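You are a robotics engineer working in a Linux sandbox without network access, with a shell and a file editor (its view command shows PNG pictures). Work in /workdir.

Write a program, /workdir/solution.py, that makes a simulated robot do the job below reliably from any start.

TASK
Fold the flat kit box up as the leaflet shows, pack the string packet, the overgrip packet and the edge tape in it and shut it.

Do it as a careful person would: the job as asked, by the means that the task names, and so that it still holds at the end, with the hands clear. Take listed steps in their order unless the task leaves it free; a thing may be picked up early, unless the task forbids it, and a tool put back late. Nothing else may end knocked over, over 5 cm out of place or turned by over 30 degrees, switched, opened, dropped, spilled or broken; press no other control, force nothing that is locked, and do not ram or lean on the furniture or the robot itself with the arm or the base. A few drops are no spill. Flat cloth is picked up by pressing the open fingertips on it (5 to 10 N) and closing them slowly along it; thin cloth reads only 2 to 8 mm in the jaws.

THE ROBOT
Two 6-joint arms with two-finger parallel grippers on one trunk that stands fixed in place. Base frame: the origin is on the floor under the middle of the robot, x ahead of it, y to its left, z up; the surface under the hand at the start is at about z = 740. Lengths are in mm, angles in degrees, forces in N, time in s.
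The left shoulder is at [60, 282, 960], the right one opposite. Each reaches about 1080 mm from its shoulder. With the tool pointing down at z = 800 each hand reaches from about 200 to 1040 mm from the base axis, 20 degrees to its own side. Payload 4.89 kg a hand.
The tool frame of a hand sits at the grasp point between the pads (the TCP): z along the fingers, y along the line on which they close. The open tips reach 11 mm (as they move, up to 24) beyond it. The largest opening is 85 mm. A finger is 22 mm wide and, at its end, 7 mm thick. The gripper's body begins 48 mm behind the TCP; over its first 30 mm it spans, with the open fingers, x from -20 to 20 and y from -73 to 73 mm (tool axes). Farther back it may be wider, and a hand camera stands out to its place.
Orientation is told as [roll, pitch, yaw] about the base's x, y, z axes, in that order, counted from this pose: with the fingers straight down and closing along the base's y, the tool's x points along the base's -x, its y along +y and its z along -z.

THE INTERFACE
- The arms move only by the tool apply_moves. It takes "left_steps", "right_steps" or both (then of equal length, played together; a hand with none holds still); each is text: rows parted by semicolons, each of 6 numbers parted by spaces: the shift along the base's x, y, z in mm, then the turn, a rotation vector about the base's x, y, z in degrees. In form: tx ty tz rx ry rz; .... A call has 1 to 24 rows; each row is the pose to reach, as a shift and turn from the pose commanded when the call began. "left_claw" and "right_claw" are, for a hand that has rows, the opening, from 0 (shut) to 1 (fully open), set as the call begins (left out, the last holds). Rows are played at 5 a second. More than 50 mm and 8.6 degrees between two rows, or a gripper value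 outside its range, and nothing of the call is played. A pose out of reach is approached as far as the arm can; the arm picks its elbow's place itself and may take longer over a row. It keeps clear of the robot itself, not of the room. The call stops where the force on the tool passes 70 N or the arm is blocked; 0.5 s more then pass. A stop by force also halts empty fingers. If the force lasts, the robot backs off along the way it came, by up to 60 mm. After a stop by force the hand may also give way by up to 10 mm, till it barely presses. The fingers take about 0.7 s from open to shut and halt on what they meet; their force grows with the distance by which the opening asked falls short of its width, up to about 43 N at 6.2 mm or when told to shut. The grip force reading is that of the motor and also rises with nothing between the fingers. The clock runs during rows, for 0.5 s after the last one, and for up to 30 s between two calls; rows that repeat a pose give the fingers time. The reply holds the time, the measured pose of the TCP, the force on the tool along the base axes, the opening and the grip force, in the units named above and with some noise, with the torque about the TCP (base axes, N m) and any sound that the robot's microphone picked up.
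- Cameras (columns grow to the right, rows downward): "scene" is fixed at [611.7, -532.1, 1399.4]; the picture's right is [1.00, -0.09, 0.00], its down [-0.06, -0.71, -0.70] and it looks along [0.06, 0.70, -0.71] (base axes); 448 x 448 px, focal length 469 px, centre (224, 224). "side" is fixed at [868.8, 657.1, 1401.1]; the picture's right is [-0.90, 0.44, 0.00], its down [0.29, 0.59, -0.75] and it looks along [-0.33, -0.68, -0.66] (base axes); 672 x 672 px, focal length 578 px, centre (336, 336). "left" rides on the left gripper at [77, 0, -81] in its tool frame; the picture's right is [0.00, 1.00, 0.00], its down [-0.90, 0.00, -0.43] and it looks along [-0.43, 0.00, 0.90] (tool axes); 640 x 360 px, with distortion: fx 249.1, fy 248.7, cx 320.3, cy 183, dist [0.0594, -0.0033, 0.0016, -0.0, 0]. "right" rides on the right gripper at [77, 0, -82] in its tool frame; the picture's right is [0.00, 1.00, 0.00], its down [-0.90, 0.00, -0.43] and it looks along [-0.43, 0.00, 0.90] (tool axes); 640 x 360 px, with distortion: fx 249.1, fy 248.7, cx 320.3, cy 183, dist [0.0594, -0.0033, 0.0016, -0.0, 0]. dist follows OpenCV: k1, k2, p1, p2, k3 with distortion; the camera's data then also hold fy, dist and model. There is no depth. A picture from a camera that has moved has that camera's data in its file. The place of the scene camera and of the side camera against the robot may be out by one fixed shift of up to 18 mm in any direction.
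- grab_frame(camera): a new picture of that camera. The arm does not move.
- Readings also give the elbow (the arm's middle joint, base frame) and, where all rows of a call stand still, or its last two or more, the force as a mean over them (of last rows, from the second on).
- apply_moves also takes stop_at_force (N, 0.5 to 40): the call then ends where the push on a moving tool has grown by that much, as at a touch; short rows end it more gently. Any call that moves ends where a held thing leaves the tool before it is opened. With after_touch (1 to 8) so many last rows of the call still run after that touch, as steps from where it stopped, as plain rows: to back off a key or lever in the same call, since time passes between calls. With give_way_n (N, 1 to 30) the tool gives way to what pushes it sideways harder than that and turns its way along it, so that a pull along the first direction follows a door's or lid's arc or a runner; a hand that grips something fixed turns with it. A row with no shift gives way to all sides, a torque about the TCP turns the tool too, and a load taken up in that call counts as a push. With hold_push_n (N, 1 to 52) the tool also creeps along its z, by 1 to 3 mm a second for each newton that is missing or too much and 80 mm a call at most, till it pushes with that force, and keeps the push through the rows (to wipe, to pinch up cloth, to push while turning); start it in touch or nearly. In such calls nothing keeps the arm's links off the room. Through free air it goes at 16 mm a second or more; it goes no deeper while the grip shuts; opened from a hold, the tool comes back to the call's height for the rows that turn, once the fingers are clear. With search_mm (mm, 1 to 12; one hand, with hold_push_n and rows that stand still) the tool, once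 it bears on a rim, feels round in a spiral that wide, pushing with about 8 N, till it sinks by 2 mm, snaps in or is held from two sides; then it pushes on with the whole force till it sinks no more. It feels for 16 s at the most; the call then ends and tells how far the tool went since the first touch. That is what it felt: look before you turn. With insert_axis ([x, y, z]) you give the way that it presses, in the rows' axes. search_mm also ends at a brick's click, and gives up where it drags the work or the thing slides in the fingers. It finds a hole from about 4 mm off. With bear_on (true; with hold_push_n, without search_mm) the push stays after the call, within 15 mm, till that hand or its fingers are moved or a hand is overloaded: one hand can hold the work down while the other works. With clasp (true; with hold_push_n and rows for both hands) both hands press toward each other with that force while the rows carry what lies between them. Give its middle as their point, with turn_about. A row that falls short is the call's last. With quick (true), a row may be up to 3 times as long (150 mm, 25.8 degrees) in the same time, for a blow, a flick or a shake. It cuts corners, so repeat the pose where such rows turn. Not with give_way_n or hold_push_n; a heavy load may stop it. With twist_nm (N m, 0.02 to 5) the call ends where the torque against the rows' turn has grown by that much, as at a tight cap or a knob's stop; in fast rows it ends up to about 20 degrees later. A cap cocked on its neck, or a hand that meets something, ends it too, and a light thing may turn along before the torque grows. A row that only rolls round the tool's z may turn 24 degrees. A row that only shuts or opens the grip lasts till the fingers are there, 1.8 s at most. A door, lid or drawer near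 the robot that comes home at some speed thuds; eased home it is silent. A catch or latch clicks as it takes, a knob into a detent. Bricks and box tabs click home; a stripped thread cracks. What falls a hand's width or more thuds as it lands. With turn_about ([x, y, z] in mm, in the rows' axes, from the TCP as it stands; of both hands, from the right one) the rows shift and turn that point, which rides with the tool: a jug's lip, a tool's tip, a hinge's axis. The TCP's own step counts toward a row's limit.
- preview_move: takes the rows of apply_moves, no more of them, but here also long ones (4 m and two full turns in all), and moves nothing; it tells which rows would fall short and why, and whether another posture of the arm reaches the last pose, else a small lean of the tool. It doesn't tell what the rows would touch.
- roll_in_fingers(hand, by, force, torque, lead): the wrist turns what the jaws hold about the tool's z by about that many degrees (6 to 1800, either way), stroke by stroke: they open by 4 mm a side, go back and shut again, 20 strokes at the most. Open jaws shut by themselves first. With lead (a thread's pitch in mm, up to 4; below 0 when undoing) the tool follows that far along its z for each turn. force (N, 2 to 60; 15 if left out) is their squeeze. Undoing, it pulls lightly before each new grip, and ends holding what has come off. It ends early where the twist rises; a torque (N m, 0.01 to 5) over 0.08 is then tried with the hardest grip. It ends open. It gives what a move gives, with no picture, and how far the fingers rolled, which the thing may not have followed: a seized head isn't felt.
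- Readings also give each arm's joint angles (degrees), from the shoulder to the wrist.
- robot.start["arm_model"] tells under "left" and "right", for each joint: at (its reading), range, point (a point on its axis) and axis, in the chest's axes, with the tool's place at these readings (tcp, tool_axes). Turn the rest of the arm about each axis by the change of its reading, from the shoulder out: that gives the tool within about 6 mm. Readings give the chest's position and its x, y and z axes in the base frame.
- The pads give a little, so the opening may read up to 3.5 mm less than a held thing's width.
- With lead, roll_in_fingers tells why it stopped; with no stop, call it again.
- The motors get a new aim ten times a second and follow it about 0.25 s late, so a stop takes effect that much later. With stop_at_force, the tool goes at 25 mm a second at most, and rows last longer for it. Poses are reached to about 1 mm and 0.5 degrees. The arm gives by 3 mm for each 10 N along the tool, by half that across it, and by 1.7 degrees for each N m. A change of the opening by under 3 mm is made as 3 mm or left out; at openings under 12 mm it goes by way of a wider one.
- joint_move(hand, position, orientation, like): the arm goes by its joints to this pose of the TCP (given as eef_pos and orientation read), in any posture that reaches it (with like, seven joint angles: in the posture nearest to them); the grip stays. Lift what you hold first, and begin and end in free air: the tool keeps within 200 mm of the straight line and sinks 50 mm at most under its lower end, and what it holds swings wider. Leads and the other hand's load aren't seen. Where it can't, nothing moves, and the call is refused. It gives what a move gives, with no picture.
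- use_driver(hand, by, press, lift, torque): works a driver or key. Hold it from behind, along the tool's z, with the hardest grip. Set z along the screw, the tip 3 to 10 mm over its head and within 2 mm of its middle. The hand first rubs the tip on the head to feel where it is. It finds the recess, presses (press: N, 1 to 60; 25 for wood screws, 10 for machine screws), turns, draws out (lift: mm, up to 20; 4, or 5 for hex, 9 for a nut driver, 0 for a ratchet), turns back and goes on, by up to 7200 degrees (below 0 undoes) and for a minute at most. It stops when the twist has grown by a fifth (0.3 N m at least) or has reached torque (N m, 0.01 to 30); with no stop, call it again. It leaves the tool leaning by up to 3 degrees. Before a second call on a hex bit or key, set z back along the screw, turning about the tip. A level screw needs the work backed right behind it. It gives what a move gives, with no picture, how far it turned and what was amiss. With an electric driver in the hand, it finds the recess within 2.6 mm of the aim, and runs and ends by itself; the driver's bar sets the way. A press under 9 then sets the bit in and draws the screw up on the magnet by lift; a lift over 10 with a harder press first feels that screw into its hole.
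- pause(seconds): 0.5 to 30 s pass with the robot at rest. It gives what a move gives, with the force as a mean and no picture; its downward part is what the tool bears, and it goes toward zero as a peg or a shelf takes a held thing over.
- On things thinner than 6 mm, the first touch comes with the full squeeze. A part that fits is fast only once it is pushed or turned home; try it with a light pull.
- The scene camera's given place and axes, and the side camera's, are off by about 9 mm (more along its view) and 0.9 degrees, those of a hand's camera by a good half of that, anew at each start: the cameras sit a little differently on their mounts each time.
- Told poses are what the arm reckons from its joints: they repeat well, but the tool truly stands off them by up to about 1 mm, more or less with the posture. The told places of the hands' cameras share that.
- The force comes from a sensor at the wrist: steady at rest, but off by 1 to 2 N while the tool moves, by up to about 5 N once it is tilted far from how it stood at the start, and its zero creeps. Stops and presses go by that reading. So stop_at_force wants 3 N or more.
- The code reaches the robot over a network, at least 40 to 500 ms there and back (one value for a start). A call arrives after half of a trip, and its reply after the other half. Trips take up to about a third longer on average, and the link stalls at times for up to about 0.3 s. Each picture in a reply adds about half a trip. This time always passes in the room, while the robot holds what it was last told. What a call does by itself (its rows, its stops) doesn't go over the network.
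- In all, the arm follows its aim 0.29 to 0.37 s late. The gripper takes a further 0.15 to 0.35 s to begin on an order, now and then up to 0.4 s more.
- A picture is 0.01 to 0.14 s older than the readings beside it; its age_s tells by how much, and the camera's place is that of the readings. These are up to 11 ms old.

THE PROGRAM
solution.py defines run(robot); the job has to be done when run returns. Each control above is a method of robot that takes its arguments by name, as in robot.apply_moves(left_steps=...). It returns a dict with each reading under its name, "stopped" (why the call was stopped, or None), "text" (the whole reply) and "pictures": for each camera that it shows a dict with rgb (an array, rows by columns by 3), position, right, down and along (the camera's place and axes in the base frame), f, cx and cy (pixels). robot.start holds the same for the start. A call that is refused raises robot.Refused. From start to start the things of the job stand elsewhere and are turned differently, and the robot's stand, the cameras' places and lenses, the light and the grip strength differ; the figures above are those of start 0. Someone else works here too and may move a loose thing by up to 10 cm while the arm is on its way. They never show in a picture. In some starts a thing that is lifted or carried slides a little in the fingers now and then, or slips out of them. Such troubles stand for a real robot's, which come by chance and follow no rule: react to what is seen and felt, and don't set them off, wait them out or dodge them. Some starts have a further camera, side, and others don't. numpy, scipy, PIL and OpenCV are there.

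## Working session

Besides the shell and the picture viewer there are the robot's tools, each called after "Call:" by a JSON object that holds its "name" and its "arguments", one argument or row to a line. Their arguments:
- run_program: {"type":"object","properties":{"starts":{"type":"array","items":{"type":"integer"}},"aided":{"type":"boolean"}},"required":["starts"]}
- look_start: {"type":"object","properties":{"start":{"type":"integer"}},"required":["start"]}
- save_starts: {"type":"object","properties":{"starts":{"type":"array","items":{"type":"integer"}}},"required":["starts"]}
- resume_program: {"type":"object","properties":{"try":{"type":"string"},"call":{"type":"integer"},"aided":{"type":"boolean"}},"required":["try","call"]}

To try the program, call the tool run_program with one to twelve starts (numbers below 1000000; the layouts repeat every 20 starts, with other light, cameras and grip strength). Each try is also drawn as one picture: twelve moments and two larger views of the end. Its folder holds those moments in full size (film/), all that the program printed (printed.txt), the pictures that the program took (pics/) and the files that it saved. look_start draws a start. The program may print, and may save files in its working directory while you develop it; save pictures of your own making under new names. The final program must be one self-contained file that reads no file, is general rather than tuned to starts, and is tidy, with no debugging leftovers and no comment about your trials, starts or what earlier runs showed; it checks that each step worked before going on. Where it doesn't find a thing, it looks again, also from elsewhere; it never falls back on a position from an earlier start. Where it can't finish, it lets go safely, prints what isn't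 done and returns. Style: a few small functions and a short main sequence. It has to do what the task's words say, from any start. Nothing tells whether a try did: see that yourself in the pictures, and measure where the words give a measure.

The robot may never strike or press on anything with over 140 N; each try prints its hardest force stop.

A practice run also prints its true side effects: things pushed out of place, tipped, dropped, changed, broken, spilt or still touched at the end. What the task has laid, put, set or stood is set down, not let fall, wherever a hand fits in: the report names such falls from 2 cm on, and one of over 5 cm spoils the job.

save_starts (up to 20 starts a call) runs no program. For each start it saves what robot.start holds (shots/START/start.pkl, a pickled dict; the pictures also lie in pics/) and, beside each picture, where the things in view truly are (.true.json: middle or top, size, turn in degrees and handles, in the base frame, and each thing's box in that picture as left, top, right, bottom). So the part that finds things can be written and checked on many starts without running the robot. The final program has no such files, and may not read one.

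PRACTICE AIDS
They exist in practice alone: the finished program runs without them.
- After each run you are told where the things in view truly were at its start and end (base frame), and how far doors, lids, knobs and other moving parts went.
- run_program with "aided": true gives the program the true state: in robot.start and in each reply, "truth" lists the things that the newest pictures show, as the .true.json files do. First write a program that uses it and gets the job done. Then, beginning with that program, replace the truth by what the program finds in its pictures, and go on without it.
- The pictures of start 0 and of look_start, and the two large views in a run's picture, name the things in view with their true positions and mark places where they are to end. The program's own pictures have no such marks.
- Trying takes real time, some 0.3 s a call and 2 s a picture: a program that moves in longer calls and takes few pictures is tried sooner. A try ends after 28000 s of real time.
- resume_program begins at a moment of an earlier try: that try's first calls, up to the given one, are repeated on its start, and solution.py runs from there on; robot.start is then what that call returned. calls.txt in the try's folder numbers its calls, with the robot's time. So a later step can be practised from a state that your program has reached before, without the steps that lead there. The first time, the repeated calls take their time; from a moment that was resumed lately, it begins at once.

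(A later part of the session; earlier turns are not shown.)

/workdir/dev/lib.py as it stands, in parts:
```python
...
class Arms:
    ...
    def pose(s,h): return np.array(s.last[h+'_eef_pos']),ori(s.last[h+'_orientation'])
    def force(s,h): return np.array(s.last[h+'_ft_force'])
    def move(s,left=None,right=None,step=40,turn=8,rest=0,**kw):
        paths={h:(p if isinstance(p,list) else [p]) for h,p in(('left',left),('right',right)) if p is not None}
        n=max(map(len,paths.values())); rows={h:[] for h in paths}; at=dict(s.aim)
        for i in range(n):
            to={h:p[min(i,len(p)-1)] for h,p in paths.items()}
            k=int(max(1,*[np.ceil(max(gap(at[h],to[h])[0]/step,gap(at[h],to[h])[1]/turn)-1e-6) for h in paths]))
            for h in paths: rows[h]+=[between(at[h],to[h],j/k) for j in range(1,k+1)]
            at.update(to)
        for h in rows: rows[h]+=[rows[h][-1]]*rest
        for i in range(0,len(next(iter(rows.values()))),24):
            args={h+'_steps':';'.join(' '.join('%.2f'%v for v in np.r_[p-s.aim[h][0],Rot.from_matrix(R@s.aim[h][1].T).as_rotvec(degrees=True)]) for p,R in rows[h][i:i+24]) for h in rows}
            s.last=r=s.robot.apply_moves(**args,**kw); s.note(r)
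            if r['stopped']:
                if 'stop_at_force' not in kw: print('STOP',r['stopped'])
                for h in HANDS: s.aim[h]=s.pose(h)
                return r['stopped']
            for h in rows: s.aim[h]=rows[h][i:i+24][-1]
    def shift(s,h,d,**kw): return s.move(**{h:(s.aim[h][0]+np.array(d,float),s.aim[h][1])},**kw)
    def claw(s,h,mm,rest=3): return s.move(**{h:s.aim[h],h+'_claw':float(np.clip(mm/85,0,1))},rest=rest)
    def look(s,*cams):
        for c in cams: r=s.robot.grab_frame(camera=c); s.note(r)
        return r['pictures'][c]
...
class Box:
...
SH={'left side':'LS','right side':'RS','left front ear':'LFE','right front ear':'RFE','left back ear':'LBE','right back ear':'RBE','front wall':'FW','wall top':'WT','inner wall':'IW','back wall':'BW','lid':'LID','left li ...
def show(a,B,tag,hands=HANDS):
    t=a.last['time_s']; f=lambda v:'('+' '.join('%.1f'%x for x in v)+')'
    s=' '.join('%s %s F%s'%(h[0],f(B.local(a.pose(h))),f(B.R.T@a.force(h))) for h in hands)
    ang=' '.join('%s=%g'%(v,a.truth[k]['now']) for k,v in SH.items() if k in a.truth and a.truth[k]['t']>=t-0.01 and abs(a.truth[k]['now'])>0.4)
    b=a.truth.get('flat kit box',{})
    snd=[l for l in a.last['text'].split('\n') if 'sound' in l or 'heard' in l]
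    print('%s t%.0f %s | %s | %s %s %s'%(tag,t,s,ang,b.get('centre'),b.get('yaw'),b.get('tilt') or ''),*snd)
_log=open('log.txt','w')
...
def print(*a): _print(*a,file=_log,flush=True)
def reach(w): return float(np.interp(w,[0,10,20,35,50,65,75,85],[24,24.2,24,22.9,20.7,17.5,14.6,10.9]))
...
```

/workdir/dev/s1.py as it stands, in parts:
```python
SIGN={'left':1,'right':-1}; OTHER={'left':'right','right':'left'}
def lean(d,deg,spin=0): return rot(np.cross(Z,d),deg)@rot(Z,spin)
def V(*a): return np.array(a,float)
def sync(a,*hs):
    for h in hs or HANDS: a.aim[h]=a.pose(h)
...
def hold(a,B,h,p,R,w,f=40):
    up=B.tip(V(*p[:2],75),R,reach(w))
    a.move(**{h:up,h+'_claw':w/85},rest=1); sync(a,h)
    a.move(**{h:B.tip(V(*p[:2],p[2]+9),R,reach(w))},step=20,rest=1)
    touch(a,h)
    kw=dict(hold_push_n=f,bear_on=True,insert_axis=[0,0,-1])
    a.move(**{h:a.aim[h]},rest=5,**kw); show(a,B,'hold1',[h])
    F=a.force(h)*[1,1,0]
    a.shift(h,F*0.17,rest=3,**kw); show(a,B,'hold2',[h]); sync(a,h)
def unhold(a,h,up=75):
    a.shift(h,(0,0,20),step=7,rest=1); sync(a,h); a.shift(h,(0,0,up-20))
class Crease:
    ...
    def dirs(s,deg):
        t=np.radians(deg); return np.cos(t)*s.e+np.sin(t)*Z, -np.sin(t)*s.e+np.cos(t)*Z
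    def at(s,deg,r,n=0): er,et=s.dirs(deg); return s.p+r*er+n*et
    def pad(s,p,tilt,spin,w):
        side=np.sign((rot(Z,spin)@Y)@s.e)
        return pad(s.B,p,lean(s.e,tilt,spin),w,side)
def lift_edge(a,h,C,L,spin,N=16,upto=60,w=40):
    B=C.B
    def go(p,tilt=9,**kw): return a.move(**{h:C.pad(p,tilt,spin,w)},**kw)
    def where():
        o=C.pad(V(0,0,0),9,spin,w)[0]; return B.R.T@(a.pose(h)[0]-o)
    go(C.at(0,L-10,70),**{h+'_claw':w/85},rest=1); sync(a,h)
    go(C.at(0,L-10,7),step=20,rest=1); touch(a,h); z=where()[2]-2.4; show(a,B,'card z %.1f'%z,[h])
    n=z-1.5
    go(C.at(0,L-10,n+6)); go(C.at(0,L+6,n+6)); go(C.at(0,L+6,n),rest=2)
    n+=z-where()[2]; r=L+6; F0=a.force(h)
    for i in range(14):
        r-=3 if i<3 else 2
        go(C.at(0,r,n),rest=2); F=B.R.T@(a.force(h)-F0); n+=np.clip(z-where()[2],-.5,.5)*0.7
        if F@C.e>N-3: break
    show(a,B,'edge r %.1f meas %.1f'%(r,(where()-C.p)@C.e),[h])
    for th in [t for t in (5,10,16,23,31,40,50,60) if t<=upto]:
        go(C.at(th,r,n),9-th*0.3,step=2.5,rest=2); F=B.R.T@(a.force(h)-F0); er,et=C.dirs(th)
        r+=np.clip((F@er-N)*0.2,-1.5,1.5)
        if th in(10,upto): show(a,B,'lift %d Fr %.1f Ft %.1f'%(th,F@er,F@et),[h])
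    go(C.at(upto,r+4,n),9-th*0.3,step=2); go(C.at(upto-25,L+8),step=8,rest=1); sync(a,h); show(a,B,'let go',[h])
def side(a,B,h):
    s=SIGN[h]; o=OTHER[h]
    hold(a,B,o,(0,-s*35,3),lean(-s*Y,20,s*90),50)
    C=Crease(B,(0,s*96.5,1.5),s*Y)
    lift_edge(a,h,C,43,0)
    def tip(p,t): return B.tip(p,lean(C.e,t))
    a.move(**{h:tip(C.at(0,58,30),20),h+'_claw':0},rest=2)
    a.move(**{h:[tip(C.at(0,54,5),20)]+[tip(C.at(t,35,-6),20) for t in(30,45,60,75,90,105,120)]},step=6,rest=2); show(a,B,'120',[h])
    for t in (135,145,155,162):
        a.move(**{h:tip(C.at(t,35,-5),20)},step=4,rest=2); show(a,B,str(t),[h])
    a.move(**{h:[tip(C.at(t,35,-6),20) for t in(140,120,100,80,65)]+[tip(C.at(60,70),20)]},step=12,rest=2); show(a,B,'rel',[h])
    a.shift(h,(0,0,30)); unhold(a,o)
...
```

```bash
cd /workdir
python3 - <<'EOF'
s=open('dev/lib.py').read()
s=s.replace("""                for h in HANDS: s.aim[h]=s.pose(h)
                return r['stopped']""","""                for h in HANDS: s.aim[h]=s.pose(h)
                if 'left the tool' in r['stopped'] and not carry: return s.move(**{h:p[-1] for h,p in paths.items()},step=step,turn=turn,rest=rest)
                return r['stopped']""").replace("rest=0,**kw):\n        paths","rest=0,carry=False,**kw):\n        paths").replace("if 'stop_at_force' not in kw: print","if 'stop_at_force' not in kw and 'left the tool' not in r['stopped']: print")
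open('dev/lib.py','w').write(s)
s=open('dev/s1.py').read()
i=s.index('def lift_edge'); j=s.index('def side')
s=s[:i]+'''def lift_edge(a,h,C,L,spin,N=13,upto=60,w=55,T=6):
    B=C.B
    def go(p,tilt=T,**kw): return a.move(**{h:C.pad(p,tilt,spin,w)},**kw)
    def where():
        o=C.pad(V(0,0,0),T,spin,w)[0]; return B.R.T@(a.pose(h)[0]-o)
    go(C.at(0,L+4,70),**{h+'_claw':w/85},rest=1); sync(a,h)
    go(C.at(0,L+4,4),step=20,rest=2); sync(a,h); F0=a.force(h)
    n=-1.8; r=L+4
    for i in range(4):
        go(C.at(0,r,n),step=3,rest=2); F=B.R.T@(a.force(h)-F0)
        if F[2]>1.5 or where()[2]<-1.2: break
        n-=0.7
    show(a,B,'down n %.1f z %.1f'%(n,where()[2]),[h])
    r=L-3
    for i in range(6):
        go(C.at(0,r,n),step=2.5,rest=2); F=B.R.T@(a.force(h)-F0)
        show(a,B,'edge r %.1f meas %.1f z %.1f'%(r,(where()-C.p)@C.e,where()[2]),[h])
        if F@C.e>N-2: break
        r-=min(3,(N-F@C.e)/3)
    th0=0
    for th in (15,35,upto):
        a.move(**{h:[C.pad(C.at(t,r,n),T-t*0.3,spin,w) for t in np.linspace(th0,th,6)[1:]]},rest=2); th0=th
        F=B.R.T@(a.force(h)-F0); er,et=C.dirs(th)
        r+=np.clip((F@er-N)*0.3,-1.5,1.5)
        show(a,B,'lift %d Fr %.1f Ft %.1f'%(th,F@er,F@et),[h])
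        if F@er<3: raise Exception('slipped')
    a.move(**{h:[C.pad(C.at(upto,r+6,n),T-th*0.3,spin,w),C.pad(C.at(upto-25,L+8),T,spin,w)]},step=5,rest=1); sync(a,h); show(a,B,'let go',[h])
'''+s[j:]
s=s.replace("show(a,B,'hold1',[h])","")
open('dev/s1.py','w').write(s)
EOF
./mk s1 e4
```

```text
(no output)
```

Call:
{"name": "run_program", "arguments": {
  "starts": [0],
  "aided": true
}}

```text
start 0: the program ran to its end; ended at 260 s after 121 calls; force stops 0; side effects: none; picture: runs/010_start0/film.png
truly, at the start (base frame, mm): flat kit box middle [560.0, 107.0, 741.0], turned -99.0 degrees; string packet middle [609.0, 364.0, 748.0], turned -127.0 degrees; flat kit box inside top [562.0, 107.0, 743.0], turned -99.0 degrees; overgrip packet middle [600.0, -195.0, 749.0], turned -121.0 degrees; edge tape middle [686.0, -179.0, 749.0], turned -91.0 degrees; flat kit box left side middle [580.0, 224.0, 741.0], turned to 0.0 degrees (shut 90.0, open 0.0); flat kit box left back ear middle [669.0, 209.0, 741.0], turned to 0.0 degrees (shut 90.0, open 0.0); flat kit box left front ear middle [488.0, 239.0, 741.0], turned to -0.0 degrees (shut 90.0, open 0.0); flat kit box left lid wing middle [755.0, 185.0, 741.0], turned to 0.0 degrees (shut 90.0, open 0.0); flat kit box back wall middle [650.0, 92.0, 741.0], turned to -0.0 degrees (shut 90.0, open 0.0); flat kit box front wall middle [471.0, 122.0, 741.0], turned to -0.0 degrees (shut 90.0, open 0.0); flat kit box wall top middle [446.0, 126.0, 741.0], turned to -0.0 degrees (shut 90.0, open 0.0); flat kit box right side middle [541.0, -9.0, 741.0], turned to 0.0 degrees (shut 90.0, open 0.0); flat kit box lid middle [734.0, 78.0, 741.0], turned to 0.0 degrees (shut 90.0, open 0.0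); flat kit box right back ear middle [630.0, -24.0, 741.0], turned to 0.0 degrees (shut 90.0, open 0.0); flat kit box inner wall middle [422.0, 130.0, 741.0], turned to 0.0 degrees (shut 90.0, open 0.0)
truly, at the end (base frame, mm): flat kit box middle [566.0, 107.0, 741.0], turned -100.0 degrees; string packet middle [609.0, 364.0, 748.0], turned -127.0 degrees; flat kit box inside top [568.0, 107.0, 743.0], turned -100.0 degrees; overgrip packet middle [600.0, -195.0, 749.0], turned -121.0 degrees; edge tape middle [686.0, -179.0, 749.0], turned -91.0 degrees; flat kit box right back ear middle [620.0, 13.0, 771.0], turned to 80.4 degrees (shut 90.0, open 0.0); flat kit box left side middle [583.0, 204.0, 763.0], turned to 83.3 degrees (shut 90.0, open 0.0); flat kit box right side middle [548.0, 3.0, 761.0], turned to 66.4 degrees (shut 90.0, open 0.0); flat kit box back wall middle [655.0, 91.0, 742.0], turned to 0.0 degrees (shut 90.0, open 0.0); flat kit box left front ear middle [492.0, 218.0, 763.0], turned to 5.7 degrees (shut 90.0, open 0.0); flat kit box front wall middle [477.0, 123.0, 742.0], turned to 0.0 degrees (shut 90.0, open 0.0); flat kit box right lid wing middle [723.0, -31.0, 742.0], turned to 0.1 degrees (shut 90.0, open 0.0); flat kit box left back ear middle [672.0, 188.0, 763.0], turned to 1.2 degrees (shut 90.0, open 0.0); flat kit box right front ear middle [488.0, 39.0, 772.0], turned to 91.7 degrees (shut 90.0, open 0.0); flat kit box wall top middle [452.0, 127.0, 742.0], turned to 0.3 degrees (shut 90.0, open 0.0); flat kit box lid middle [740.0, 76.0, 742.0], turned to -0.0 degrees (shut 90.0, open 0.0)
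truly, parts that move: flat kit box left side turns from 90 (shut) to 0 (open) degrees: 0 at the start, 0 to 147.4 on the way, 83.3 at the end; flat kit box left back ear turns from 90 (shut) to 0 (open) degrees: 0 at the start, -29.6 to 17.4 on the way, 1.2 at the end; flat kit box left front ear turns from 90 (shut) to 0 (open) degrees: -0 at the start, -29.6 to 25.1 on the way, 5.7 at the end; flat kit box left lid wing turns from 90 (shut) to 0 (open) degrees: 0 at the start, 0 to 0 on the way, 0 at the end; flat kit box back wall turns from 90 (shut) to 0 (open) degrees: -0 at the start, -2.1 to 0.5 on the way, 0 at the end; flat kit box front wall turns from 90 (shut) to 0 (open) degrees: -0 at the start, -1.7 to 0.6 on the way, 0 at the end; flat kit box wall top turns from 90 (shut) to 0 (open) degrees: -0 at the start, -0.5 to 1.2 on the way, 0.3 at the end; flat kit box right side turns from 90 (shut) to 0 (open) degrees: 0 at the start, 0 to 147.4 on the way, 66.4 at the end
```

```bash
cd /workdir; ./lg | sed 's/| \[56[01].0, 10[67].0, 741.0\] -99.0//'
```

```text
runs/010_start0
hold2 t12 r (0.7 -33.4 2.6) F(-2.5 -2.2 40.4) |   
down n -2.5 z 0.2 t21 l (-0.7 115.5 -1.3) F(0.6 0.4 1.8) |   
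edge r 40.0 meas 41.7 z -0.2 t23 l (-0.8 110.5 -1.7) F(-1.3 7.8 1.6) |   
edge r 38.1 meas 41.2 z -0.4 t24 l (-0.8 110.1 -1.9) F(-1.9 11.5 2.0) |   
edge r 37.4 meas 41.2 z -0.2 t26 l (-0.8 110.1 -1.7) F(0.7 12.7 1.7) |   
lift 15 Fr 10.7 Ft -4.6 t28 l (-0.7 109.4 5.0) F(1.0 12.1 -1.5) | LS=12  
lift 35 Fr 10.6 Ft -5.0 t31 l (-0.6 104.7 14.6) F(-0.2 12.2 2.2) | LS=30.4  
lift 60 Fr 9.9 Ft -4.3 t33 l (-0.5 93.5 24.3) F(-1.4 9.3 6.6) | LS=54.7  
let go t36 l (-0.4 110.5 29.7) F(0.2 0.1 0.0) | LS=25.2  
120 t44 l (0.5 84.5 35.1) F(0.2 4.8 0.2) | LS=115.7  
135 t46 l (0.3 75.6 30.0) F(-0.1 4.1 1.0) | LS=130.2  
145 t47 l (0.4 72.0 26.9) F(-1.1 6.5 2.2) | LS=136.8 LFE=-4.6 LBE=-4.6  
155 t49 l (0.5 69.1 23.7) F(-2.6 9.0 5.5) | LS=142.6 LFE=-17.3 LBE=-17.3  
162 t51 l (0.6 67.2 21.3) F(-3.3 9.5 8.9) | LS=147.4 LFE=-29.6 LBE=-29.6  
rel t55 l (-0.5 131.0 61.7) F(-0.1 0.9 -0.7) | LS=80.4 LFE=-11.6 LBE=-11.6  
hold2 t74 l (0.0 34.1 2.0) F(-4.3 -0.7 40.3) | LS=80.4 LFE=-11.6 LBE=-11.6 | [562.0, 107.0, 741.0] -99.0 
down n -1.8 z 0.7 t82 r (0.5 -115.4 -0.8) F(1.0 0.7 2.6) | LS=80.4 LFE=-11.6 LBE=-11.6 | [562.0, 107.0, 741.0] -99.0 
edge r 40.0 meas 41.7 z 0.1 t84 r (-0.1 -110.6 -1.4) F(0.1 -6.5 2.0) | LS=80.4 LFE=-11.6 LBE=-11.6 | [562.0, 107.0, 741.0] -99.0 
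edge r 37.9 meas 40.9 z -0.1 t86 r (0.0 -109.9 -1.6) F(-0.1 -11.0 2.6) | LS=80.4 LFE=-11.6 LBE=-11.6 | [562.0, 107.0, 741.0] -99.0 
lift 15 Fr 10.9 Ft -4.8 t88 r (-0.1 -109.4 3.9) F(0.8 -11.5 -1.5) | LS=80.4 RS=10.4 LFE=-11.6 LBE=-11.6 | [562.0, 107.0, 741.0] -99.0 
lift 35 Fr 10.6 Ft -5.3 t91 r (-0.1 -104.3 14.7) F(0.4 -11.5 2.0) | LS=80.4 RS=30.3 LFE=-11.6 LBE=-11.6 | [562.0, 107.0, 741.0] -99.0 
lift 60 Fr 12.4 Ft -5.6 t93 r (0.0 -92.9 24.5) F(-0.9 -10.8 8.2) | LS=80.4 RS=55 LFE=-11.6 LBE=-11.6 | [562.0, 108.0, 741.0] -99.0 
let go t96 r (0.1 -110.0 29.2) F(0.0 0.4 -0.3) | LS=80.4 RS=25.1 LFE=-11.6 LBE=-11.6 | [562.0, 108.0, 741.0] -99.0 
120 t104 r (0.2 -84.1 35.0) F(0.1 -3.2 -0.5) | LS=80.4 RS=115.4 LFE=-11.6 LBE=-11.6 | [563.0, 108.0, 741.0] -99.0 
135 t106 r (0.4 -75.8 30.2) F(-0.4 -2.4 1.3) | LS=80.4 RS=129.3 LFE=-11.6 LBE=-11.6 | [563.0, 108.0, 741.0] -99.0 
145 t108 r (0.3 -72.2 26.9) F(-1.1 -4.9 1.7) | LS=80.4 RS=136.2 LFE=-11.6 RFE=-3.3 LBE=-11.6 RBE=-3.3 | [563.0, 108.0, 741.0] -99.0 
155 t109 r (0.6 -68.9 23.3) F(-1.9 -7.2 6.4) | LS=80.4 RS=143 LFE=-11.6 RFE=-18.3 LBE=-11.6 RBE=-18.2 | [563.0, 108.0, 741.0] -99.0 
162 t111 r (0.4 -67.0 20.9) F(0.1 -9.9 7.8) | LS=80.4 RS=147.4 LFE=-11.6 RFE=-29.9 LBE=-11.6 RBE=-29.9 | [563.0, 108.0, 741.0] -99.0 
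rel t115 r (-0.1 -131.3 61.7) F(0.1 0.6 -0.6) | LS=80.4 RS=83.2 LFE=-11.6 RFE=-11.8 LBE=-11.6 RBE=-11.8 | [563.0, 108.0, 741.0] -99.0 
hold2 t137 r (0.2 -25.0 4.8) F(-1.3 -2.2 21.3) | LS=80.4 RS=83.1 LFE=-11.6 RFE=-11.7 LBE=-11.6 RBE=-11.7 | [562.0, 108.0, 741.0] -99.0 
ear 102 100 t142 l (-101.6 129.3 16.8) F(-0.8 2.3 -0.2) | LS=92.3 RS=83.1 LFE=16.6 RFE=-11.7 LBE=-11.6 RBE=-11.7 | [563.0, 108.0, 741.0] -99.0 
ear 97 78 t144 l (-98.6 108.9 16.3) F(-4.8 6.4 -0.5) | LS=97.7 RS=83.1 LFE=25.1 RFE=-11.7 LBE=-11.6 RBE=-11.7 FW=-1.7 WT=1.2 BW=0.5 | [563.0, 107.0, 742.0] -99.0 
ear 80 62 t146 l (-80.1 91.5 18.1) F(-0.4 2.4 2.6) | LS=96.4 RS=83.1 LFE=17.6 RFE=-11.7 LBE=-11.6 RBE=-11.7 IW=0.6 | [566.0, 106.0, 741.0] -100.0 
ear 60 60 t148 l (-60.2 89.6 17.0) F(-0.3 -0.1 -0.1) | LS=83.3 RS=83.1 LFE=6 RFE=-11.7 LBE=-11.6 RBE=-11.7 IW=0.6 | [566.0, 106.0, 741.0] -100.0 
ear 42 62 t150 l (-41.5 91.3 16.9) F(-0.2 0.3 -0.6) | LS=83.3 RS=83.1 LFE=6 RFE=-11.7 LBE=-11.6 RBE=-11.7 IW=0.6 | [566.0, 106.0, 741.0] -100.0 
sq 40 40.3 t152 l (-37.5 93.9 18.8) F(0.1 0.4 -0.5) | LS=83.3 RS=83.1 LFE=6 RFE=-11.7 LBE=-11.6 RBE=-11.7 IW=0.6 | [566.0, 106.0, 741.0] -100.0 
sq 24 24.5 t154 l (-37.7 94.8 19.9) F(0.0 0.0 -0.6) | LS=83.3 RS=83.1 LFE=6 RFE=-11.7 LBE=-11.6 RBE=-11.7 IW=0.6 | [566.0, 106.0, 741.0] -100.0 
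sq 14 14.3 t156 l (-38.1 95.8 20.1) F(-0.2 0.4 -0.2) | LS=83.3 RS=83.1 LFE=6 RFE=-11.7 LBE=-11.6 RBE=-11.7 IW=0.6 | [566.0, 106.0, 741.0] -100.0 
ear free t162 l (-84.7 87.1 60.7) F(-0.2 1.0 -0.6) | LS=83.3 RS=83.1 LFE=6 RFE=-11.7 LBE=-11.6 RBE=-11.7 IW=0.6 | [566.0, 106.0, 741.0] -100.0 
ear 102 100 t168 l (102.1 129.1 16.0) F(-0.6 1.7 0.0) | LS=95.9 RS=83.1 LFE=6 RFE=-11.7 LBE=12.1 RBE=-11.7 IW=0.6 | [566.0, 106.0, 741.0] -100.0 
ear 97 78 t170 l (98.6 108.3 16.6) F(4.1 5.6 -0.4) | LS=102.7 RS=83.1 RFE=-11.7 LBE=17.4 RBE=-11.7 FW=0.5 WT=-0.5 IW=0.6 BW=-2.1 LID=1.7 | [566.0, 106.0, 742.0] -100.0 
ear 80 62 t172 l (80.0 91.0 15.8) F(0.8 1.3 0.1) | LS=83.4 RS=83.1 RFE=-11.7 LBE=1.3 RBE=-11.7 FW=0.6 WT=-0.5 IW=0.6 | [566.0, 106.0, 741.0] -100.0 
ear 60 60 t174 l (60.0 89.2 16.1) F(0.7 0.4 -0.5) | LS=83.4 RS=83.1 LFE=5.7 RFE=-11.7 LBE=1.3 RBE=-11.7 FW=0.6 WT=-0.5 IW=0.6 | [566.0, 106.0, 741.0] -100.0 
ear 42 62 t176 l (41.7 90.2 16.0) F(0.7 0.2 -0.5) | LS=83.3 RS=83.1 LFE=5.7 RFE=-11.7 LBE=1.3 RBE=-11.7 FW=0.6 WT=-0.5 IW=0.6 | [566.0, 106.0, 741.0] -100.0 
sq 40 39.7 t178 l (37.8 94.1 17.4) F(0.3 -0.1 -0.4) | LS=83.3 RS=83.1 LFE=5.7 RFE=-11.7 LBE=1.3 RBE=-11.7 FW=0.6 WT=-0.5 IW=0.6 | [566.0, 106.0, 741.0] -100.0 
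sq 24 23.6 t180 l (37.8 94.9 19.2) F(0.4 -0.0 -0.3) | LS=83.3 RS=83.1 LFE=5.7 RFE=-11.7 LBE=1.3 RBE=-11.7 FW=0.6 WT=-0.5 IW=0.6 | [566.0, 106.0, 741.0] -100.0 
sq 14 13.6 t182 l (37.6 95.8 19.5) F(-0.1 -0.2 -0.2) | LS=83.3 RS=83.1 LFE=5.7 RFE=-11.7 LBE=1.3 RBE=-11.7 FW=0.6 WT=-0.5 IW=0.6 | [566.0, 106.0, 741.0] -100.0 
ear free t187 l (84.7 86.7 59.9) F(0.1 0.5 -0.1) | LS=83.3 RS=83.1 RFE=-11.7 LBE=1.3 RBE=-11.7 FW=0.5 WT=-0.5 IW=0.6 | [566.0, 106.0, 741.0] -100.0 
hold2 t206 l (0.7 24.1 4.4) F(-1.3 -0.1 18.7) | LS=83.3 RS=83.1 LFE=5.7 RFE=-11.7 LBE=1.3 RBE=-11.7 FW=0.5 WT=-0.5 IW=0.5 | [565.0, 106.0, 741.0] -100.0 
ear 102 100 t212 r (-102.5 -129.8 16.1) F(-0.6 -0.5 0.3) | LS=83.3 RS=88.9 LFE=5.7 RFE=14.5 LBE=1.3 RBE=-11.7 FW=0.5 WT=-0.5 IW=0.5 | [565.0, 106.0, 741.0] -100.0 
ear 97 78 t214 r (-98.7 -108.5 16.1) F(-3.9 -5.0 0.2) | LS=83.3 RS=93.8 LFE=5.7 RFE=33.4 LBE=1.3 RBE=-11.7 IW=0.5 | [565.0, 107.0, 741.0] -100.0 
ear 80 62 t216 r (-80.3 -91.1 16.3) F(-1.4 -0.1 0.1) | LS=83.3 RS=91.7 LFE=5.7 RFE=78.2 LBE=1.3 RBE=-11.7 IW=0.5 | [567.0, 107.0, 741.0] -100.0 
ear 60 60 t218 r (-60.1 -88.9 16.2) F(-1.4 0.6 0.0) | LS=83.3 RS=90.2 LFE=5.7 RFE=110.7 LBE=1.3 RBE=-11.7 IW=0.5 | [567.0, 107.0, 741.0] -100.0 
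ear 42 62 t220 r (-42.1 -91.6 16.1) F(-1.1 0.8 0.1) | LS=83.3 RS=83.2 LFE=5.7 RFE=131.3 LBE=1.3 RBE=-11.7 IW=0.5 | [567.0, 107.0, 741.0] -100.0 
sq 40 40.0 t222 r (-38.5 -93.8 18.0) F(-0.8 0.7 0.1) | LS=83.3 RS=78.2 LFE=5.7 RFE=144.8 LBE=1.3 RBE=-11.7 IW=0.5 | [567.0, 107.0, 741.0] -100.0 
sq 24 23.9 t224 r (-38.6 -94.8 19.0) F(-0.8 0.9 -0.5) | LS=83.3 RS=74.2 LFE=5.7 RFE=154.3 LBE=1.3 RBE=-11.7 IW=0.5 | [567.0, 107.0, 741.0] -100.0 
sq 14 14.3 t226 r (-38.0 -95.8 19.5) F(-0.5 1.1 -0.5) | LS=83.3 RS=76.6 LFE=5.7 RFE=164.3 LBE=1.3 RBE=-11.7 IW=0.5 | [567.0, 107.0, 741.0] -100.0 
ear free t231 r (-85.4 -87.6 59.6) F(-0.3 0.1 -0.2) | LS=83.3 RS=77 LFE=5.7 RFE=91.7 LBE=1.3 RBE=-11.7 IW=0.5 | [567.0, 107.0, 741.0] -100.0 
ear 102 100 t237 r (102.0 -129.1 16.5) F(0.4 -1.3 1.1) | LS=83.3 RS=92.1 LFE=5.7 RFE=91.7 LBE=1.3 RBE=20.1 IW=0.5 | [567.0, 107.0, 741.0] -100.0 
ear 97 78 t239 r (96.9 -107.6 16.4) F(0.3 -0.7 0.1) | LS=83.3 RS=92.1 LFE=5.7 RFE=91.7 LBE=1.3 RBE=61.3 IW=0.5 | [567.0, 107.0, 741.0] -100.0 
ear 80 62 t241 r (80.4 -90.9 16.4) F(0.6 0.1 0.1) | LS=83.3 RS=91.6 LFE=5.7 RFE=91.7 LBE=1.3 RBE=96.4 IW=0.5 | [567.0, 107.0, 741.0] -100.0 
ear 60 60 t243 r (60.0 -89.2 16.8) F(0.9 0.2 0.4) | LS=83.3 RS=86.1 LFE=5.7 RFE=91.7 LBE=1.3 RBE=123.1 IW=0.5 | [567.0, 107.0, 741.0] -100.0 
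ear 42 62 t245 r (42.0 -90.7 16.6) F(-0.2 0.8 0.6) | LS=83.3 RS=80.1 LFE=5.7 RFE=91.7 LBE=1.3 RBE=131.9 IW=0.5 | [567.0, 107.0, 741.0] -100.0 
sq 40 39.7 t247 r (37.8 -93.5 18.3) F(0.1 1.3 0.0) | LS=83.3 RS=73.8 LFE=5.7 RFE=91.7 LBE=1.3 RBE=149.1 IW=0.5 | [567.0, 107.0, 741.0] -100.0 
sq 24 23.6 t248 r (38.5 -95.3 19.9) F(0.2 1.2 0.0) | LS=83.3 RS=73 LFE=5.7 RFE=91.7 LBE=1.2 RBE=159.5 IW=0.5 | [567.0, 107.0, 741.0] -100.0 
sq 14 13.9 t251 r (37.8 -96.5 19.9) F(-0.5 0.9 0.3) | LS=83.3 RS=77.6 LFE=5.7 RFE=91.7 LBE=1.2 RBE=168.3 IW=0.5 | [567.0, 107.0, 741.0] -100.0 
ear free t256 r (84.4 -87.5 60.0) F(-0.4 0.5 -0.2) | LS=83.3 RS=66.4 LFE=5.7 RFE=91.7 LBE=1.2 RBE=80.4 IW=0.5 | [567.0, 107.0, 741.0] -100.0 
```

```bash
cd /workdir
python3 - <<'EOF'
s=open('dev/s1.py').read()
s=s.replace("""        show(a,B,'edge r %.1f meas %.1f z %.1f'%(r,(where()-C.p)@C.e,where()[2]),[h])
        if F@C.e>N-2: break
        r-=min(3,(N-F@C.e)/3)
""","""        if F@C.e>N-2: break
        r-=min(3,(N-F@C.e)/3)
    show(a,B,'edge r %.1f meas %.1f z %.1f'%(r,(where()-C.p)@C.e,where()[2]),[h])
""").replace("    show(a,B,'down n %.1f z %.1f'%(n,where()[2]),[h])\n","").replace("show(a,B,'hold2',[h]); ","")
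s=s.replace("        show(a,B,'lift %d","        if th==upto or F@er<7: show(a,B,'lift %d")
s=s[:s.index("    a.move(**{h:[tip(C.at(0,54,5),20)]")]+'''    a.move(**{h:[tip(C.at(0,54,5),20)]+[tip(C.at(t,35,-6),20) for t in(30,45,60,75,90,105,120,135,148,157)]},step=7,rest=2); show(a,B,'over',[h])
    a.move(**{h:[tip(C.at(t,35,-6),20) for t in(140,120,100,80,65)]+[tip(C.at(60,70),20)]},step=12,rest=2); show(a,B,'rel',[h])
    a.shift(h,(0,0,30)); unhold(a,o)
def ears(a,B,h):
    s=SIGN[h]; o=OTHER[h]
    a.move(**{h:B.tip((0,s*150,90))})
    hold(a,B,o,(0,-s*25,3),lean(-s*Y,22,s*90),40,20)
    R=np.eye(3)
    for d in (-1,1):
        def fin(deg,z=7,r=39,off=0):
            c,n=np.cos(np.radians(deg)),np.sin(np.radians(deg)); k=11*abs(n)+6*abs(c)+1.5+off
            return B.tip((d*(65.8+r*c+k*n),s*(96.5-r*n+k*c),z),R)
        a.move(**{h:fin(-25,70,off=6),h+'_claw':0},rest=1); sync(a,h)
        a.move(**{h:fin(-25,7,off=6)},step=15)
        for ds in ((0,15,30),(45,60,75,90),(105,120,135,150),(160,168)):
            a.move(**{h:[fin(t) for t in ds]},step=6,rest=1); show(a,B,'ear %d'%ds[-1],[h])
        a.move(**{h:[fin(t) for t in (150,125,100,80,62)]+[fin(62,70)]},step=14,rest=1); show(a,B,'ear free',[h])
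    R=lean(s*Y,15)
    a.move(**{h:[B.tip((0,s*130,70),R),B.tip((0,s*130,30),R)]},step=25)
    a.move(**{h:[B.tip((0,s*103,30),R),B.tip((0,s*125,30),R),B.tip((0,s*130,80),R)]},step=10); show(a,B,'side set',[h])
    unhold(a,o)
'''
open('dev/s1.py','w').write(s)
s=open('dev/lib.py').read()
s=s.replace("abs(a.truth[k]['now'])>0.4)","abs(a.truth[k]['now']-PREV.get(k,0))>0.9)\n    PREV.update({k:a.truth[k]['now'] for k,v in SH.items() if ' '+v+'=' in ' '+ang})")
s=s.replace("def show(","PREV={}\ndef show(")
s=s.replace("""    print('%s t%.0f %s | %s | %s %s %s'%(tag,t,s,ang,b.get('centre'),b.get('yaw'),b.get('tilt') or ''),*snd)""","""    bs='%s %s %s'%(b.get('centre'),b.get('yaw'),b.get('tilt') or '')
    print('%s t%.0f %s | %s %s'%(tag,t,s,ang,bs if bs!=PREV.get('box') else ''),*snd); PREV['box']=bs""")
open('dev/lib.py','w').write(s)
EOF
cat > dev/s2.py <<'EOF'
def chain(t1,phi,r,n=0,split=0.5):
    """(u,z) of the point r along the inner wall, n off its outer face side"""
    d=lambda t:V(-np.cos(np.radians(t)),0,np.sin(np.radians(t)))
    return V(-69,0,1.5)+43*d(t1)+6.7*d(t1+phi*split)+r*d(t1+phi)+n*d(t1+phi-90)
def front1(a,B,h='left'):
    s=SIGN[h]; o=OTHER[h]; spin=-s*90
    a.move(**{h:B.tip((-160,s*60,110))})
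    hold(a,B,o,(10,-s*30,3),lean(-s*Y,28,s*90),50,35)
    C=Crease(B,(-69,0,1.5),-X)
    lift_edge(a,h,C,89.5,spin,N=9,upto=45)
    a.look('side',h)
    w=50
    a.move(**{h:[C.pad(C.at(8,100),20,spin,w)]+[C.pad(C.at(t,72,-1.5),max(0,20-(t-15)*0.4),spin,w) for t in(15,30,45,60,70)],h+'_claw':w/85},step=8,rest=1); show(a,B,'up',[h])
    def pinch(t1,phi,w=3): return B.tip(chain(t1,phi,14),lean(X,t1+phi-90,spin),reach(w))
    a.move(**{h:pinch(87,3,w)},step=6,rest=1); show(a,B,'straddle',[h])
    a.move(**{h:pinch(87,3),h+'_claw':0},step=1,rest=3); show(a,B,'pinch %.1f'%a.last[h+'_width'],[h])
    for t1,phi in((85,20),(75,45),(60,75),(45,95)):
        a.move(**{h:pinch(t1,phi)},step=4,turn=4,rest=1,carry=True); show(a,B,'rot %d %d'%(t1,phi),[h,o])
    a.look('side')
    a.move(**{h:[pinch(45,75),pinch(45,50)]},step=6,turn=6,rest=1,carry=True); show(a,B,'back',[h])
    a.claw(h,40); show(a,B,'open',[h])
    a.shift(h,(0,0,50),rest=1); sync(a,h); show(a,B,'free',[h])
    a.look('side')
EOF
cat > dev/e4.py <<'EOF'
def run(robot):
    a=Arms(robot); B=Box((560,107),-9.4)
    a.look('side')
    side(a,B,'left'); side(a,B,'right'); a.look('side')
    ears(a,B,'left'); ears(a,B,'right'); a.look('side')
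    B=Box(a.truth['flat kit box']['centre'],-9.4)
    front1(a,B)
EOF
./mk s1 s2 e4
```

```text
(no output)
```

Call:
{"name": "run_program", "arguments": {
  "starts": [0],
  "aided": true
}}

```text
start 0: the program crashed; ended at 260 s after 108 calls; force stops 0; side effects: kit box is still touched; picture: runs/011_start0/film.png
truly, at the start (base frame, mm): flat kit box middle [560.0, 107.0, 741.0], turned -99.0 degrees; string packet middle [609.0, 364.0, 748.0], turned -127.0 degrees; flat kit box inside top [562.0, 107.0, 743.0], turned -99.0 degrees; overgrip packet middle [600.0, -195.0, 749.0], turned -121.0 degrees; edge tape middle [686.0, -179.0, 749.0], turned -91.0 degrees; flat kit box left side middle [580.0, 224.0, 741.0], turned to 0.0 degrees (shut 90.0, open 0.0); flat kit box left back ear middle [669.0, 209.0, 741.0], turned to 0.0 degrees (shut 90.0, open 0.0); flat kit box left front ear middle [488.0, 239.0, 741.0], turned to -0.0 degrees (shut 90.0, open 0.0); flat kit box left lid wing middle [755.0, 185.0, 741.0], turned to 0.0 degrees (shut 90.0, open 0.0); flat kit box back wall middle [650.0, 92.0, 741.0], turned to -0.0 degrees (shut 90.0, open 0.0); flat kit box front wall middle [471.0, 122.0, 741.0], turned to -0.0 degrees (shut 90.0, open 0.0); flat kit box wall top middle [446.0, 126.0, 741.0], turned to -0.0 degrees (shut 90.0, open 0.0); flat kit box right side middle [541.0, -9.0, 741.0], turned to 0.0 degrees (shut 90.0, open 0.0); flat kit box lid middle [734.0, 78.0, 741.0], turned to 0.0 degrees (shut 90.0, open 0.0); flat kit box right back ear middle [630.0, -24.0, 741.0], turned to 0.0 degrees (shut 90.0, open 0.0); flat kit box inner wall middle [422.0, 130.0, 741.0], turned to 0.0 degrees (shut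 90.0, open 0.0)
truly, at the end (base frame, mm): flat kit box middle [560.0, 109.0, 741.0], turned -100.0 degrees; string packet middle [609.0, 364.0, 748.0], turned -127.0 degrees; flat kit box inside top [561.0, 109.0, 743.0], turned -100.0 degrees; overgrip packet middle [600.0, -195.0, 749.0], turned -121.0 degrees; edge tape middle [686.0, -179.0, 749.0], turned -91.0 degrees; flat kit box right side middle [543.0, 9.0, 763.0], turned to 77.1 degrees (shut 90.0, open 0.0); flat kit box wall top middle [446.0, 128.0, 742.0], turned to 0.2 degrees (shut 90.0, open 0.0); flat kit box front wall middle [470.0, 124.0, 742.0], turned to 0.6 degrees (shut 90.0, open 0.0); flat kit box right back ear middle [614.0, 21.0, 768.0], turned to 84.3 degrees (shut 90.0, open 0.0); flat kit box inner wall middle [422.0, 132.0, 742.0], turned to 0.4 degrees (shut 90.0, open 0.0); flat kit box right front ear middle [482.0, 46.0, 768.0], turned to 90.1 degrees (shut 90.0, open 0.0); flat kit box back wall middle [649.0, 94.0, 741.0], turned to 0.2 degrees (shut 90.0, open 0.0); flat kit box left front ear middle [507.0, 194.0, 768.0], turned to 88.1 degrees (shut 90.0, open 0.0); flat kit box left back ear middle [638.0, 174.0, 768.0], turned to 87.8 degrees (shut 90.0, open 0.0); flat kit box left side middle [577.0, 209.0, 763.0], turned to 77.3 degrees (shut 90.0, open 0.0); flat kit box lid middle [733.0, 79.0, 742.0], turned to -0.1 degrees (shut 90.0, open 0.0)
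truly, parts that move: flat kit box left side turns from 90 (shut) to 0 (open) degrees: 0 at the start, 0 to 143.2 on the way, 77.3 at the end; flat kit box left back ear turns from 90 (shut) to 0 (open) degrees: 0 at the start, -18.5 to 166 on the way, 87.8 at the end; flat kit box left front ear turns from 90 (shut) to 0 (open) degrees: -0 at the start, -18.6 to 165.9 on the way, 88.1 at the end; flat kit box left lid wing turns from 90 (shut) to 0 (open) degrees: 0 at the start, 0 to 0 on the way, 0 at the end; flat kit box back wall turns from 90 (shut) to 0 (open) degrees: -0 at the start, -0 to 0.2 on the way, 0.2 at the end; flat kit box front wall turns from 90 (shut) to 0 (open) degrees: -0 at the start, -0 to 8 on the way, 0.6 at the end; flat kit box wall top turns from 90 (shut) to 0 (open) degrees: -0 at the start, -0 to 6.2 on the way, 0.2 at the end; flat kit box right side turns from 90 (shut) to 0 (open) degrees: 0 at the start, 0 to 143.1 on the way, 77.1 at the end
Traceback (most recent call last):
  File "solution.py", line 184, in run
    front1(a,B)
    ~~~~~~^^^^^
  File "solution.py", line 164, in front1
    lift_edge(a,h,C,89.5,spin,N=9,upto=45)
    ~~~~~~~~~^^^^^^^^^^^^^^^^^^^^^^^^^^^^^
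  File "solution.py", line 125, in lift_edge
    if F@er<3: raise Exception('slipped')
               ^^^^^^^^^^^^^^^^^^^^^^^^^^
Exception: slipped
```

```bash
cd /workdir; ./lg
```

```text
runs/011_start0
edge r 37.5 meas 41.4 z -0.6 t24 l (0.3 110.3 -2.1) F(-0.3 12.2 1.4) |  [561.0, 107.0, 741.0] -99.0 
lift 60 Fr 9.9 Ft -5.2 t31 l (0.5 93.8 24.1) F(-1.3 9.6 6.3) | LS=54.9 
let go t34 l (0.6 110.5 29.7) F(-0.1 -0.0 -0.4) | LS=25.1 
over t43 l (0.2 69.3 23.2) F(-1.6 9.6 6.2) | LS=143.2 LFE=-18.6 LBE=-18.5 
rel t47 l (-0.5 130.9 61.6) F(-0.2 0.3 0.0) | LS=73.9 LFE=-5.7 LBE=-5.6 
edge r 37.3 meas 40.5 z -0.0 t78 r (0.5 -109.5 -1.5) F(0.2 -12.5 5.2) |  [558.0, 108.0, 741.0] -100.0 
lift 60 Fr 11.6 Ft -5.8 t85 r (0.8 -93.6 24.2) F(-0.3 -10.5 7.6) | RS=53.4 [559.0, 109.0, 741.0] -100.0 
let go t88 r (0.8 -110.2 29.0) F(-0.2 0.3 -0.2) | RS=24.3 
over t98 r (0.3 -69.0 22.9) F(-1.5 -8.2 6.5) | RS=143.1 RFE=-18.2 RBE=-18.2 
rel t101 r (-0.5 -131.8 61.7) F(0.0 0.5 -0.7) | RS=73.8 RFE=-5.4 RBE=-5.4 
ear 30 t130 l (-105.3 87.6 7.2) F(-0.2 1.7 -0.3) | LS=91.3 LFE=38.8 
ear 90 t133 l (-78.2 57.3 7.3) F(-0.8 0.8 -0.7) | LS=85.7 LFE=92 
ear 150 t136 l (-38.5 66.2 7.2) F(-0.9 0.1 -0.5) | LS=73.4 LFE=148.5 
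ear 168 t138 l (-29.4 78.3 6.7) F(0.2 -0.3 0.3) | LS=69.8 LFE=165.9 
ear free t142 l (-96.5 68.2 69.9) F(0.1 0.0 -1.1) | LFE=88.2 
ear 30 t149 l (105.5 88.1 6.5) F(0.1 1.3 -1.2) | LS=91 LBE=34.4 
ear 90 t152 l (78.5 58.0 6.6) F(1.4 0.3 0.0) | LS=87 LBE=87.9 
ear 150 t154 l (38.1 66.3 7.0) F(1.7 -0.2 -0.5) | LS=73.7 LBE=147 
ear 168 t156 l (29.6 79.3 6.8) F(0.3 -0.4 -1.0) | LS=69.8 LBE=166 
ear free t160 l (96.8 68.6 69.7) F(0.2 0.2 -0.6) | LBE=87.9 
side set t166 l (-0.0 130.7 79.1) F(-0.5 0.6 -0.8) | LS=77.4 
ear 30 t191 r (-106.4 -87.5 7.1) F(-0.7 -1.1 -0.1) | RS=91.4 RFE=33.5 
ear 90 t193 r (-78.7 -56.7 7.1) F(-1.7 -0.3 0.7) | RS=87.1 RFE=91.5 
ear 150 t196 r (-38.6 -66.0 7.4) F(-1.3 1.1 0.5) | RS=72.7 RFE=152 
ear 168 t198 r (-29.7 -78.3 7.0) F(-1.1 0.9 -0.2) | RS=69.7 RFE=169.6 
ear free t202 r (-96.9 -68.1 69.7) F(-0.2 0.5 -0.5) | RFE=90.1 
ear 30 t209 r (105.4 -87.8 7.2) F(0.1 -0.5 -0.1) | RS=91.5 RBE=32.1 
ear 90 t212 r (78.2 -57.3 7.3) F(0.2 -0.1 0.4) | RS=87.8 RBE=88.4 
ear 150 t215 r (38.1 -65.9 6.6) F(0.5 0.6 0.7) | RS=74 RBE=150 
ear 168 t217 r (29.7 -78.2 6.4) F(-0.3 1.1 0.2) | RS=69.6 RBE=168.7 
ear free t221 r (96.3 -68.9 69.8) F(-0.3 0.4 -0.4) | RBE=89.6 
side set t227 r (0.3 -130.1 79.9) F(-0.2 0.6 -0.6) | RS=77.2 
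edge r 86.5 meas 89.6 z -0.5 t255 l (-131.2 0.4 -2.0) F(-7.7 -0.9 3.6) | RBE=84.3 
lift 15 Fr 6.6 Ft -1.4 t257 l (-128.2 0.2 17.5) F(-6.3 -0.7 -0.1) | FW=8 WT=6.2 IW=5.4 [560.0, 109.0, 741.0] -100.0 
lift 35 Fr 1.1 Ft -0.0 t260 l (-112.9 0.2 43.1) F(-0.5 0.3 0.1) | FW=0.6 WT=0.2 IW=0.4 
Traceback (most recent call last):
  File "solution.py", line 184, in run
    front1(a,B)
    ~~~~~~^^^^^
  File "solution.py", line 164, in front1
    lift_edge(a,h,C,89.5,spin,N=9,upto=45)
    ~~~~~~~~~^^^^^^^^^^^^^^^^^^^^^^^^^^^^^
  File "solution.py", line 125, in lift_edge
    if F@er<3: raise Exception('slipped')
               ^^^^^^^^^^^^^^^^^^^^^^^^^^
Exception: slipped
```

```bash
cd /workdir; grep -n grab runs/011_start0/calls.txt; python3 - <<'EOF'
s=open('dev/s1.py').read()
s=s.replace("upto=60,w=55,T=6):","upto=60,w=55,T=6,sag=0):")
s=s.replace("for th in (15,35,upto):","for th in (15,28,upto) if sag else (15,35,upto):")
s=s.replace("C.pad(C.at(t,r,n),T-t*0.3,spin,w)","C.pad(C.at(t,r-sag*min(1,t/25)**1.5,n),T-t*0.3,spin,w)").replace("if th==upto or F@er<7:","if th==upto or F@er<7 or sag:")
open('dev/s1.py','w').write(s)
s=open('dev/s2.py').read()
s=s.replace("N=9,upto=45","N=11,upto=45,sag=3")
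open('dev/s2.py','w').write(s)
EOF
cat >> dev/lib.py <<'EOF'
def true_box(a):
    T=a.truth; o=np.array(T['flat kit box']['centre'][:2]); yaw=T['flat kit box']['yaw']+90
    ax=[np.degrees(np.arctan2(*T[k]['axis'][1::-1]))+d for k,d in(('back wall',90),('front wall',-90),('left side',0)) if k in T]
    return Box(o,np.mean(ax+[yaw]))
EOF
cat > dev/e5.py <<'EOF'
def run(robot):
    a=Arms(robot); a.look('side'); B=true_box(a); print(B.o,B.yaw)
    front1(a,B)
EOF
./mk s1 s2 e5
```

```text
1:1 0.2 s grab_frame
47:47 107.6 s grab_frame
96:96 230.1 s grab_frame
```

Call:
{"name": "resume_program", "arguments": {
  "try": "runs/011_start0",
  "call": 96,
  "aided": true
}}

```text
start 0: the program crashed; ended at 265 s after 15 calls; force stops 0; side effects: kit box is still touched; picture: runs/012_start0/film.png
truly, at the start (base frame, mm): flat kit box middle [560.0, 107.0, 741.0], turned -99.0 degrees; string packet middle [609.0, 364.0, 748.0], turned -127.0 degrees; flat kit box inside top [562.0, 107.0, 743.0], turned -99.0 degrees; overgrip packet middle [600.0, -195.0, 749.0], turned -121.0 degrees; edge tape middle [686.0, -179.0, 749.0], turned -91.0 degrees; flat kit box left side middle [580.0, 224.0, 741.0], turned to 0.0 degrees (shut 90.0, open 0.0); flat kit box left back ear middle [669.0, 209.0, 741.0], turned to 0.0 degrees (shut 90.0, open 0.0); flat kit box left front ear middle [488.0, 239.0, 741.0], turned to -0.0 degrees (shut 90.0, open 0.0); flat kit box left lid wing middle [755.0, 185.0, 741.0], turned to 0.0 degrees (shut 90.0, open 0.0); flat kit box back wall middle [650.0, 92.0, 741.0], turned to -0.0 degrees (shut 90.0, open 0.0); flat kit box front wall middle [471.0, 122.0, 741.0], turned to -0.0 degrees (shut 90.0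, open 0.0); flat kit box wall top middle [446.0, 126.0, 741.0], turned to -0.0 degrees (shut 90.0, open 0.0); flat kit box right side middle [541.0, -9.0, 741.0], turned to 0.0 degrees (shut 90.0, open 0.0); flat kit box lid middle [734.0, 78.0, 741.0], turned to 0.0 degrees (shut 90.0, open 0.0); flat kit box right back ear middle [630.0, -24.0, 741.0], turned to 0.0 degrees (shut 90.0, open 0.0); flat kit box inner wall middle [422.0, 130.0, 741.0], turned to 0.0 degrees (shut 90.0, open 0.0)
truly, at the end (base frame, mm): flat kit box middle [560.0, 107.0, 741.0], turned -100.0 degrees; string packet middle [609.0, 364.0, 748.0], turned -127.0 degrees; flat kit box inside top [561.0, 106.0, 743.0], turned -100.0 degrees; overgrip packet middle [600.0, -195.0, 749.0], turned -121.0 degrees; edge tape middle [686.0, -179.0, 749.0], turned -91.0 degrees; flat kit box right side middle [542.0, 7.0, 763.0], turned to 77.1 degrees (shut 90.0, open 0.0); flat kit box right back ear middle [613.0, 18.0, 768.0], turned to 84.0 degrees (shut 90.0, open 0.0); flat kit box front wall middle [470.0, 123.0, 741.0], turned to -0.0 degrees (shut 90.0, open 0.0); flat kit box wall top middle [446.0, 127.0, 742.0], turned to 3.9 degrees (shut 90.0, open 0.0); flat kit box inner wall middle [422.0, 131.0, 743.0], turned to -1.5 degrees (shut 90.0, open 0.0); flat kit box right front ear middle [482.0, 44.0, 768.0], turned to 90.1 degrees (shut 90.0, open 0.0); flat kit box left front ear middle [507.0, 192.0, 768.0], turned to 88.1 degrees (shut 90.0, open 0.0); flat kit box back wall middle [649.0, 91.0, 741.0], turned to 0.2 degrees (shut 90.0, open 0.0); flat kit box left back ear middle [639.0, 171.0, 768.0], turned to 87.8 degrees (shut 90.0, open 0.0); flat kit box left side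 middle [578.0, 206.0, 763.0], turned to 77.3 degrees (shut 90.0, open 0.0); flat kit box lid middle [733.0, 76.0, 742.0], turned to -0.1 degrees (shut 90.0, open 0.0)
truly, parts that move: flat kit box left side turns from 90 (shut) to 0 (open) degrees: 0 at the start, 0 to 143.2 on the way, 77.3 at the end; flat kit box left back ear turns from 90 (shut) to 0 (open) degrees: 0 at the start, -18.5 to 166 on the way, 87.8 at the end; flat kit box left front ear turns from 90 (shut) to 0 (open) degrees: -0 at the start, -18.6 to 165.9 on the way, 88.1 at the end; flat kit box left lid wing turns from 90 (shut) to 0 (open) degrees: 0 at the start, 0 to 0 on the way, 0 at the end; flat kit box back wall turns from 90 (shut) to 0 (open) degrees: -0 at the start, -0 to 0.2 on the way, 0.2 at the end; flat kit box front wall turns from 90 (shut) to 0 (open) degrees: -0 at the start, -0 to 11.9 on the way, -0 at the end; flat kit box wall top turns from 90 (shut) to 0 (open) degrees: -0 at the start, -0 to 15.3 on the way, 3.9 at the end; flat kit box right side turns from 90 (shut) to 0 (open) degrees: 0 at the start, 0 to 143.1 on the way, 77.1 at the end
Traceback (most recent call last):
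  File "solution.py", line 184, in run
    front1(a,B)
    ~~~~~~^^^^^
  File "solution.py", line 168, in front1
    lift_edge(a,h,C,89.5,spin,N=11,upto=45,sag=3)
    ~~~~~~~~~^^^^^^^^^^^^^^^^^^^^^^^^^^^^^^^^^^^^
  File "solution.py", line 129, in lift_edge
    if F@er<3: raise Exception('slipped')
               ^^^^^^^^^^^^^^^^^^^^^^^^^^
Exception: slipped
```

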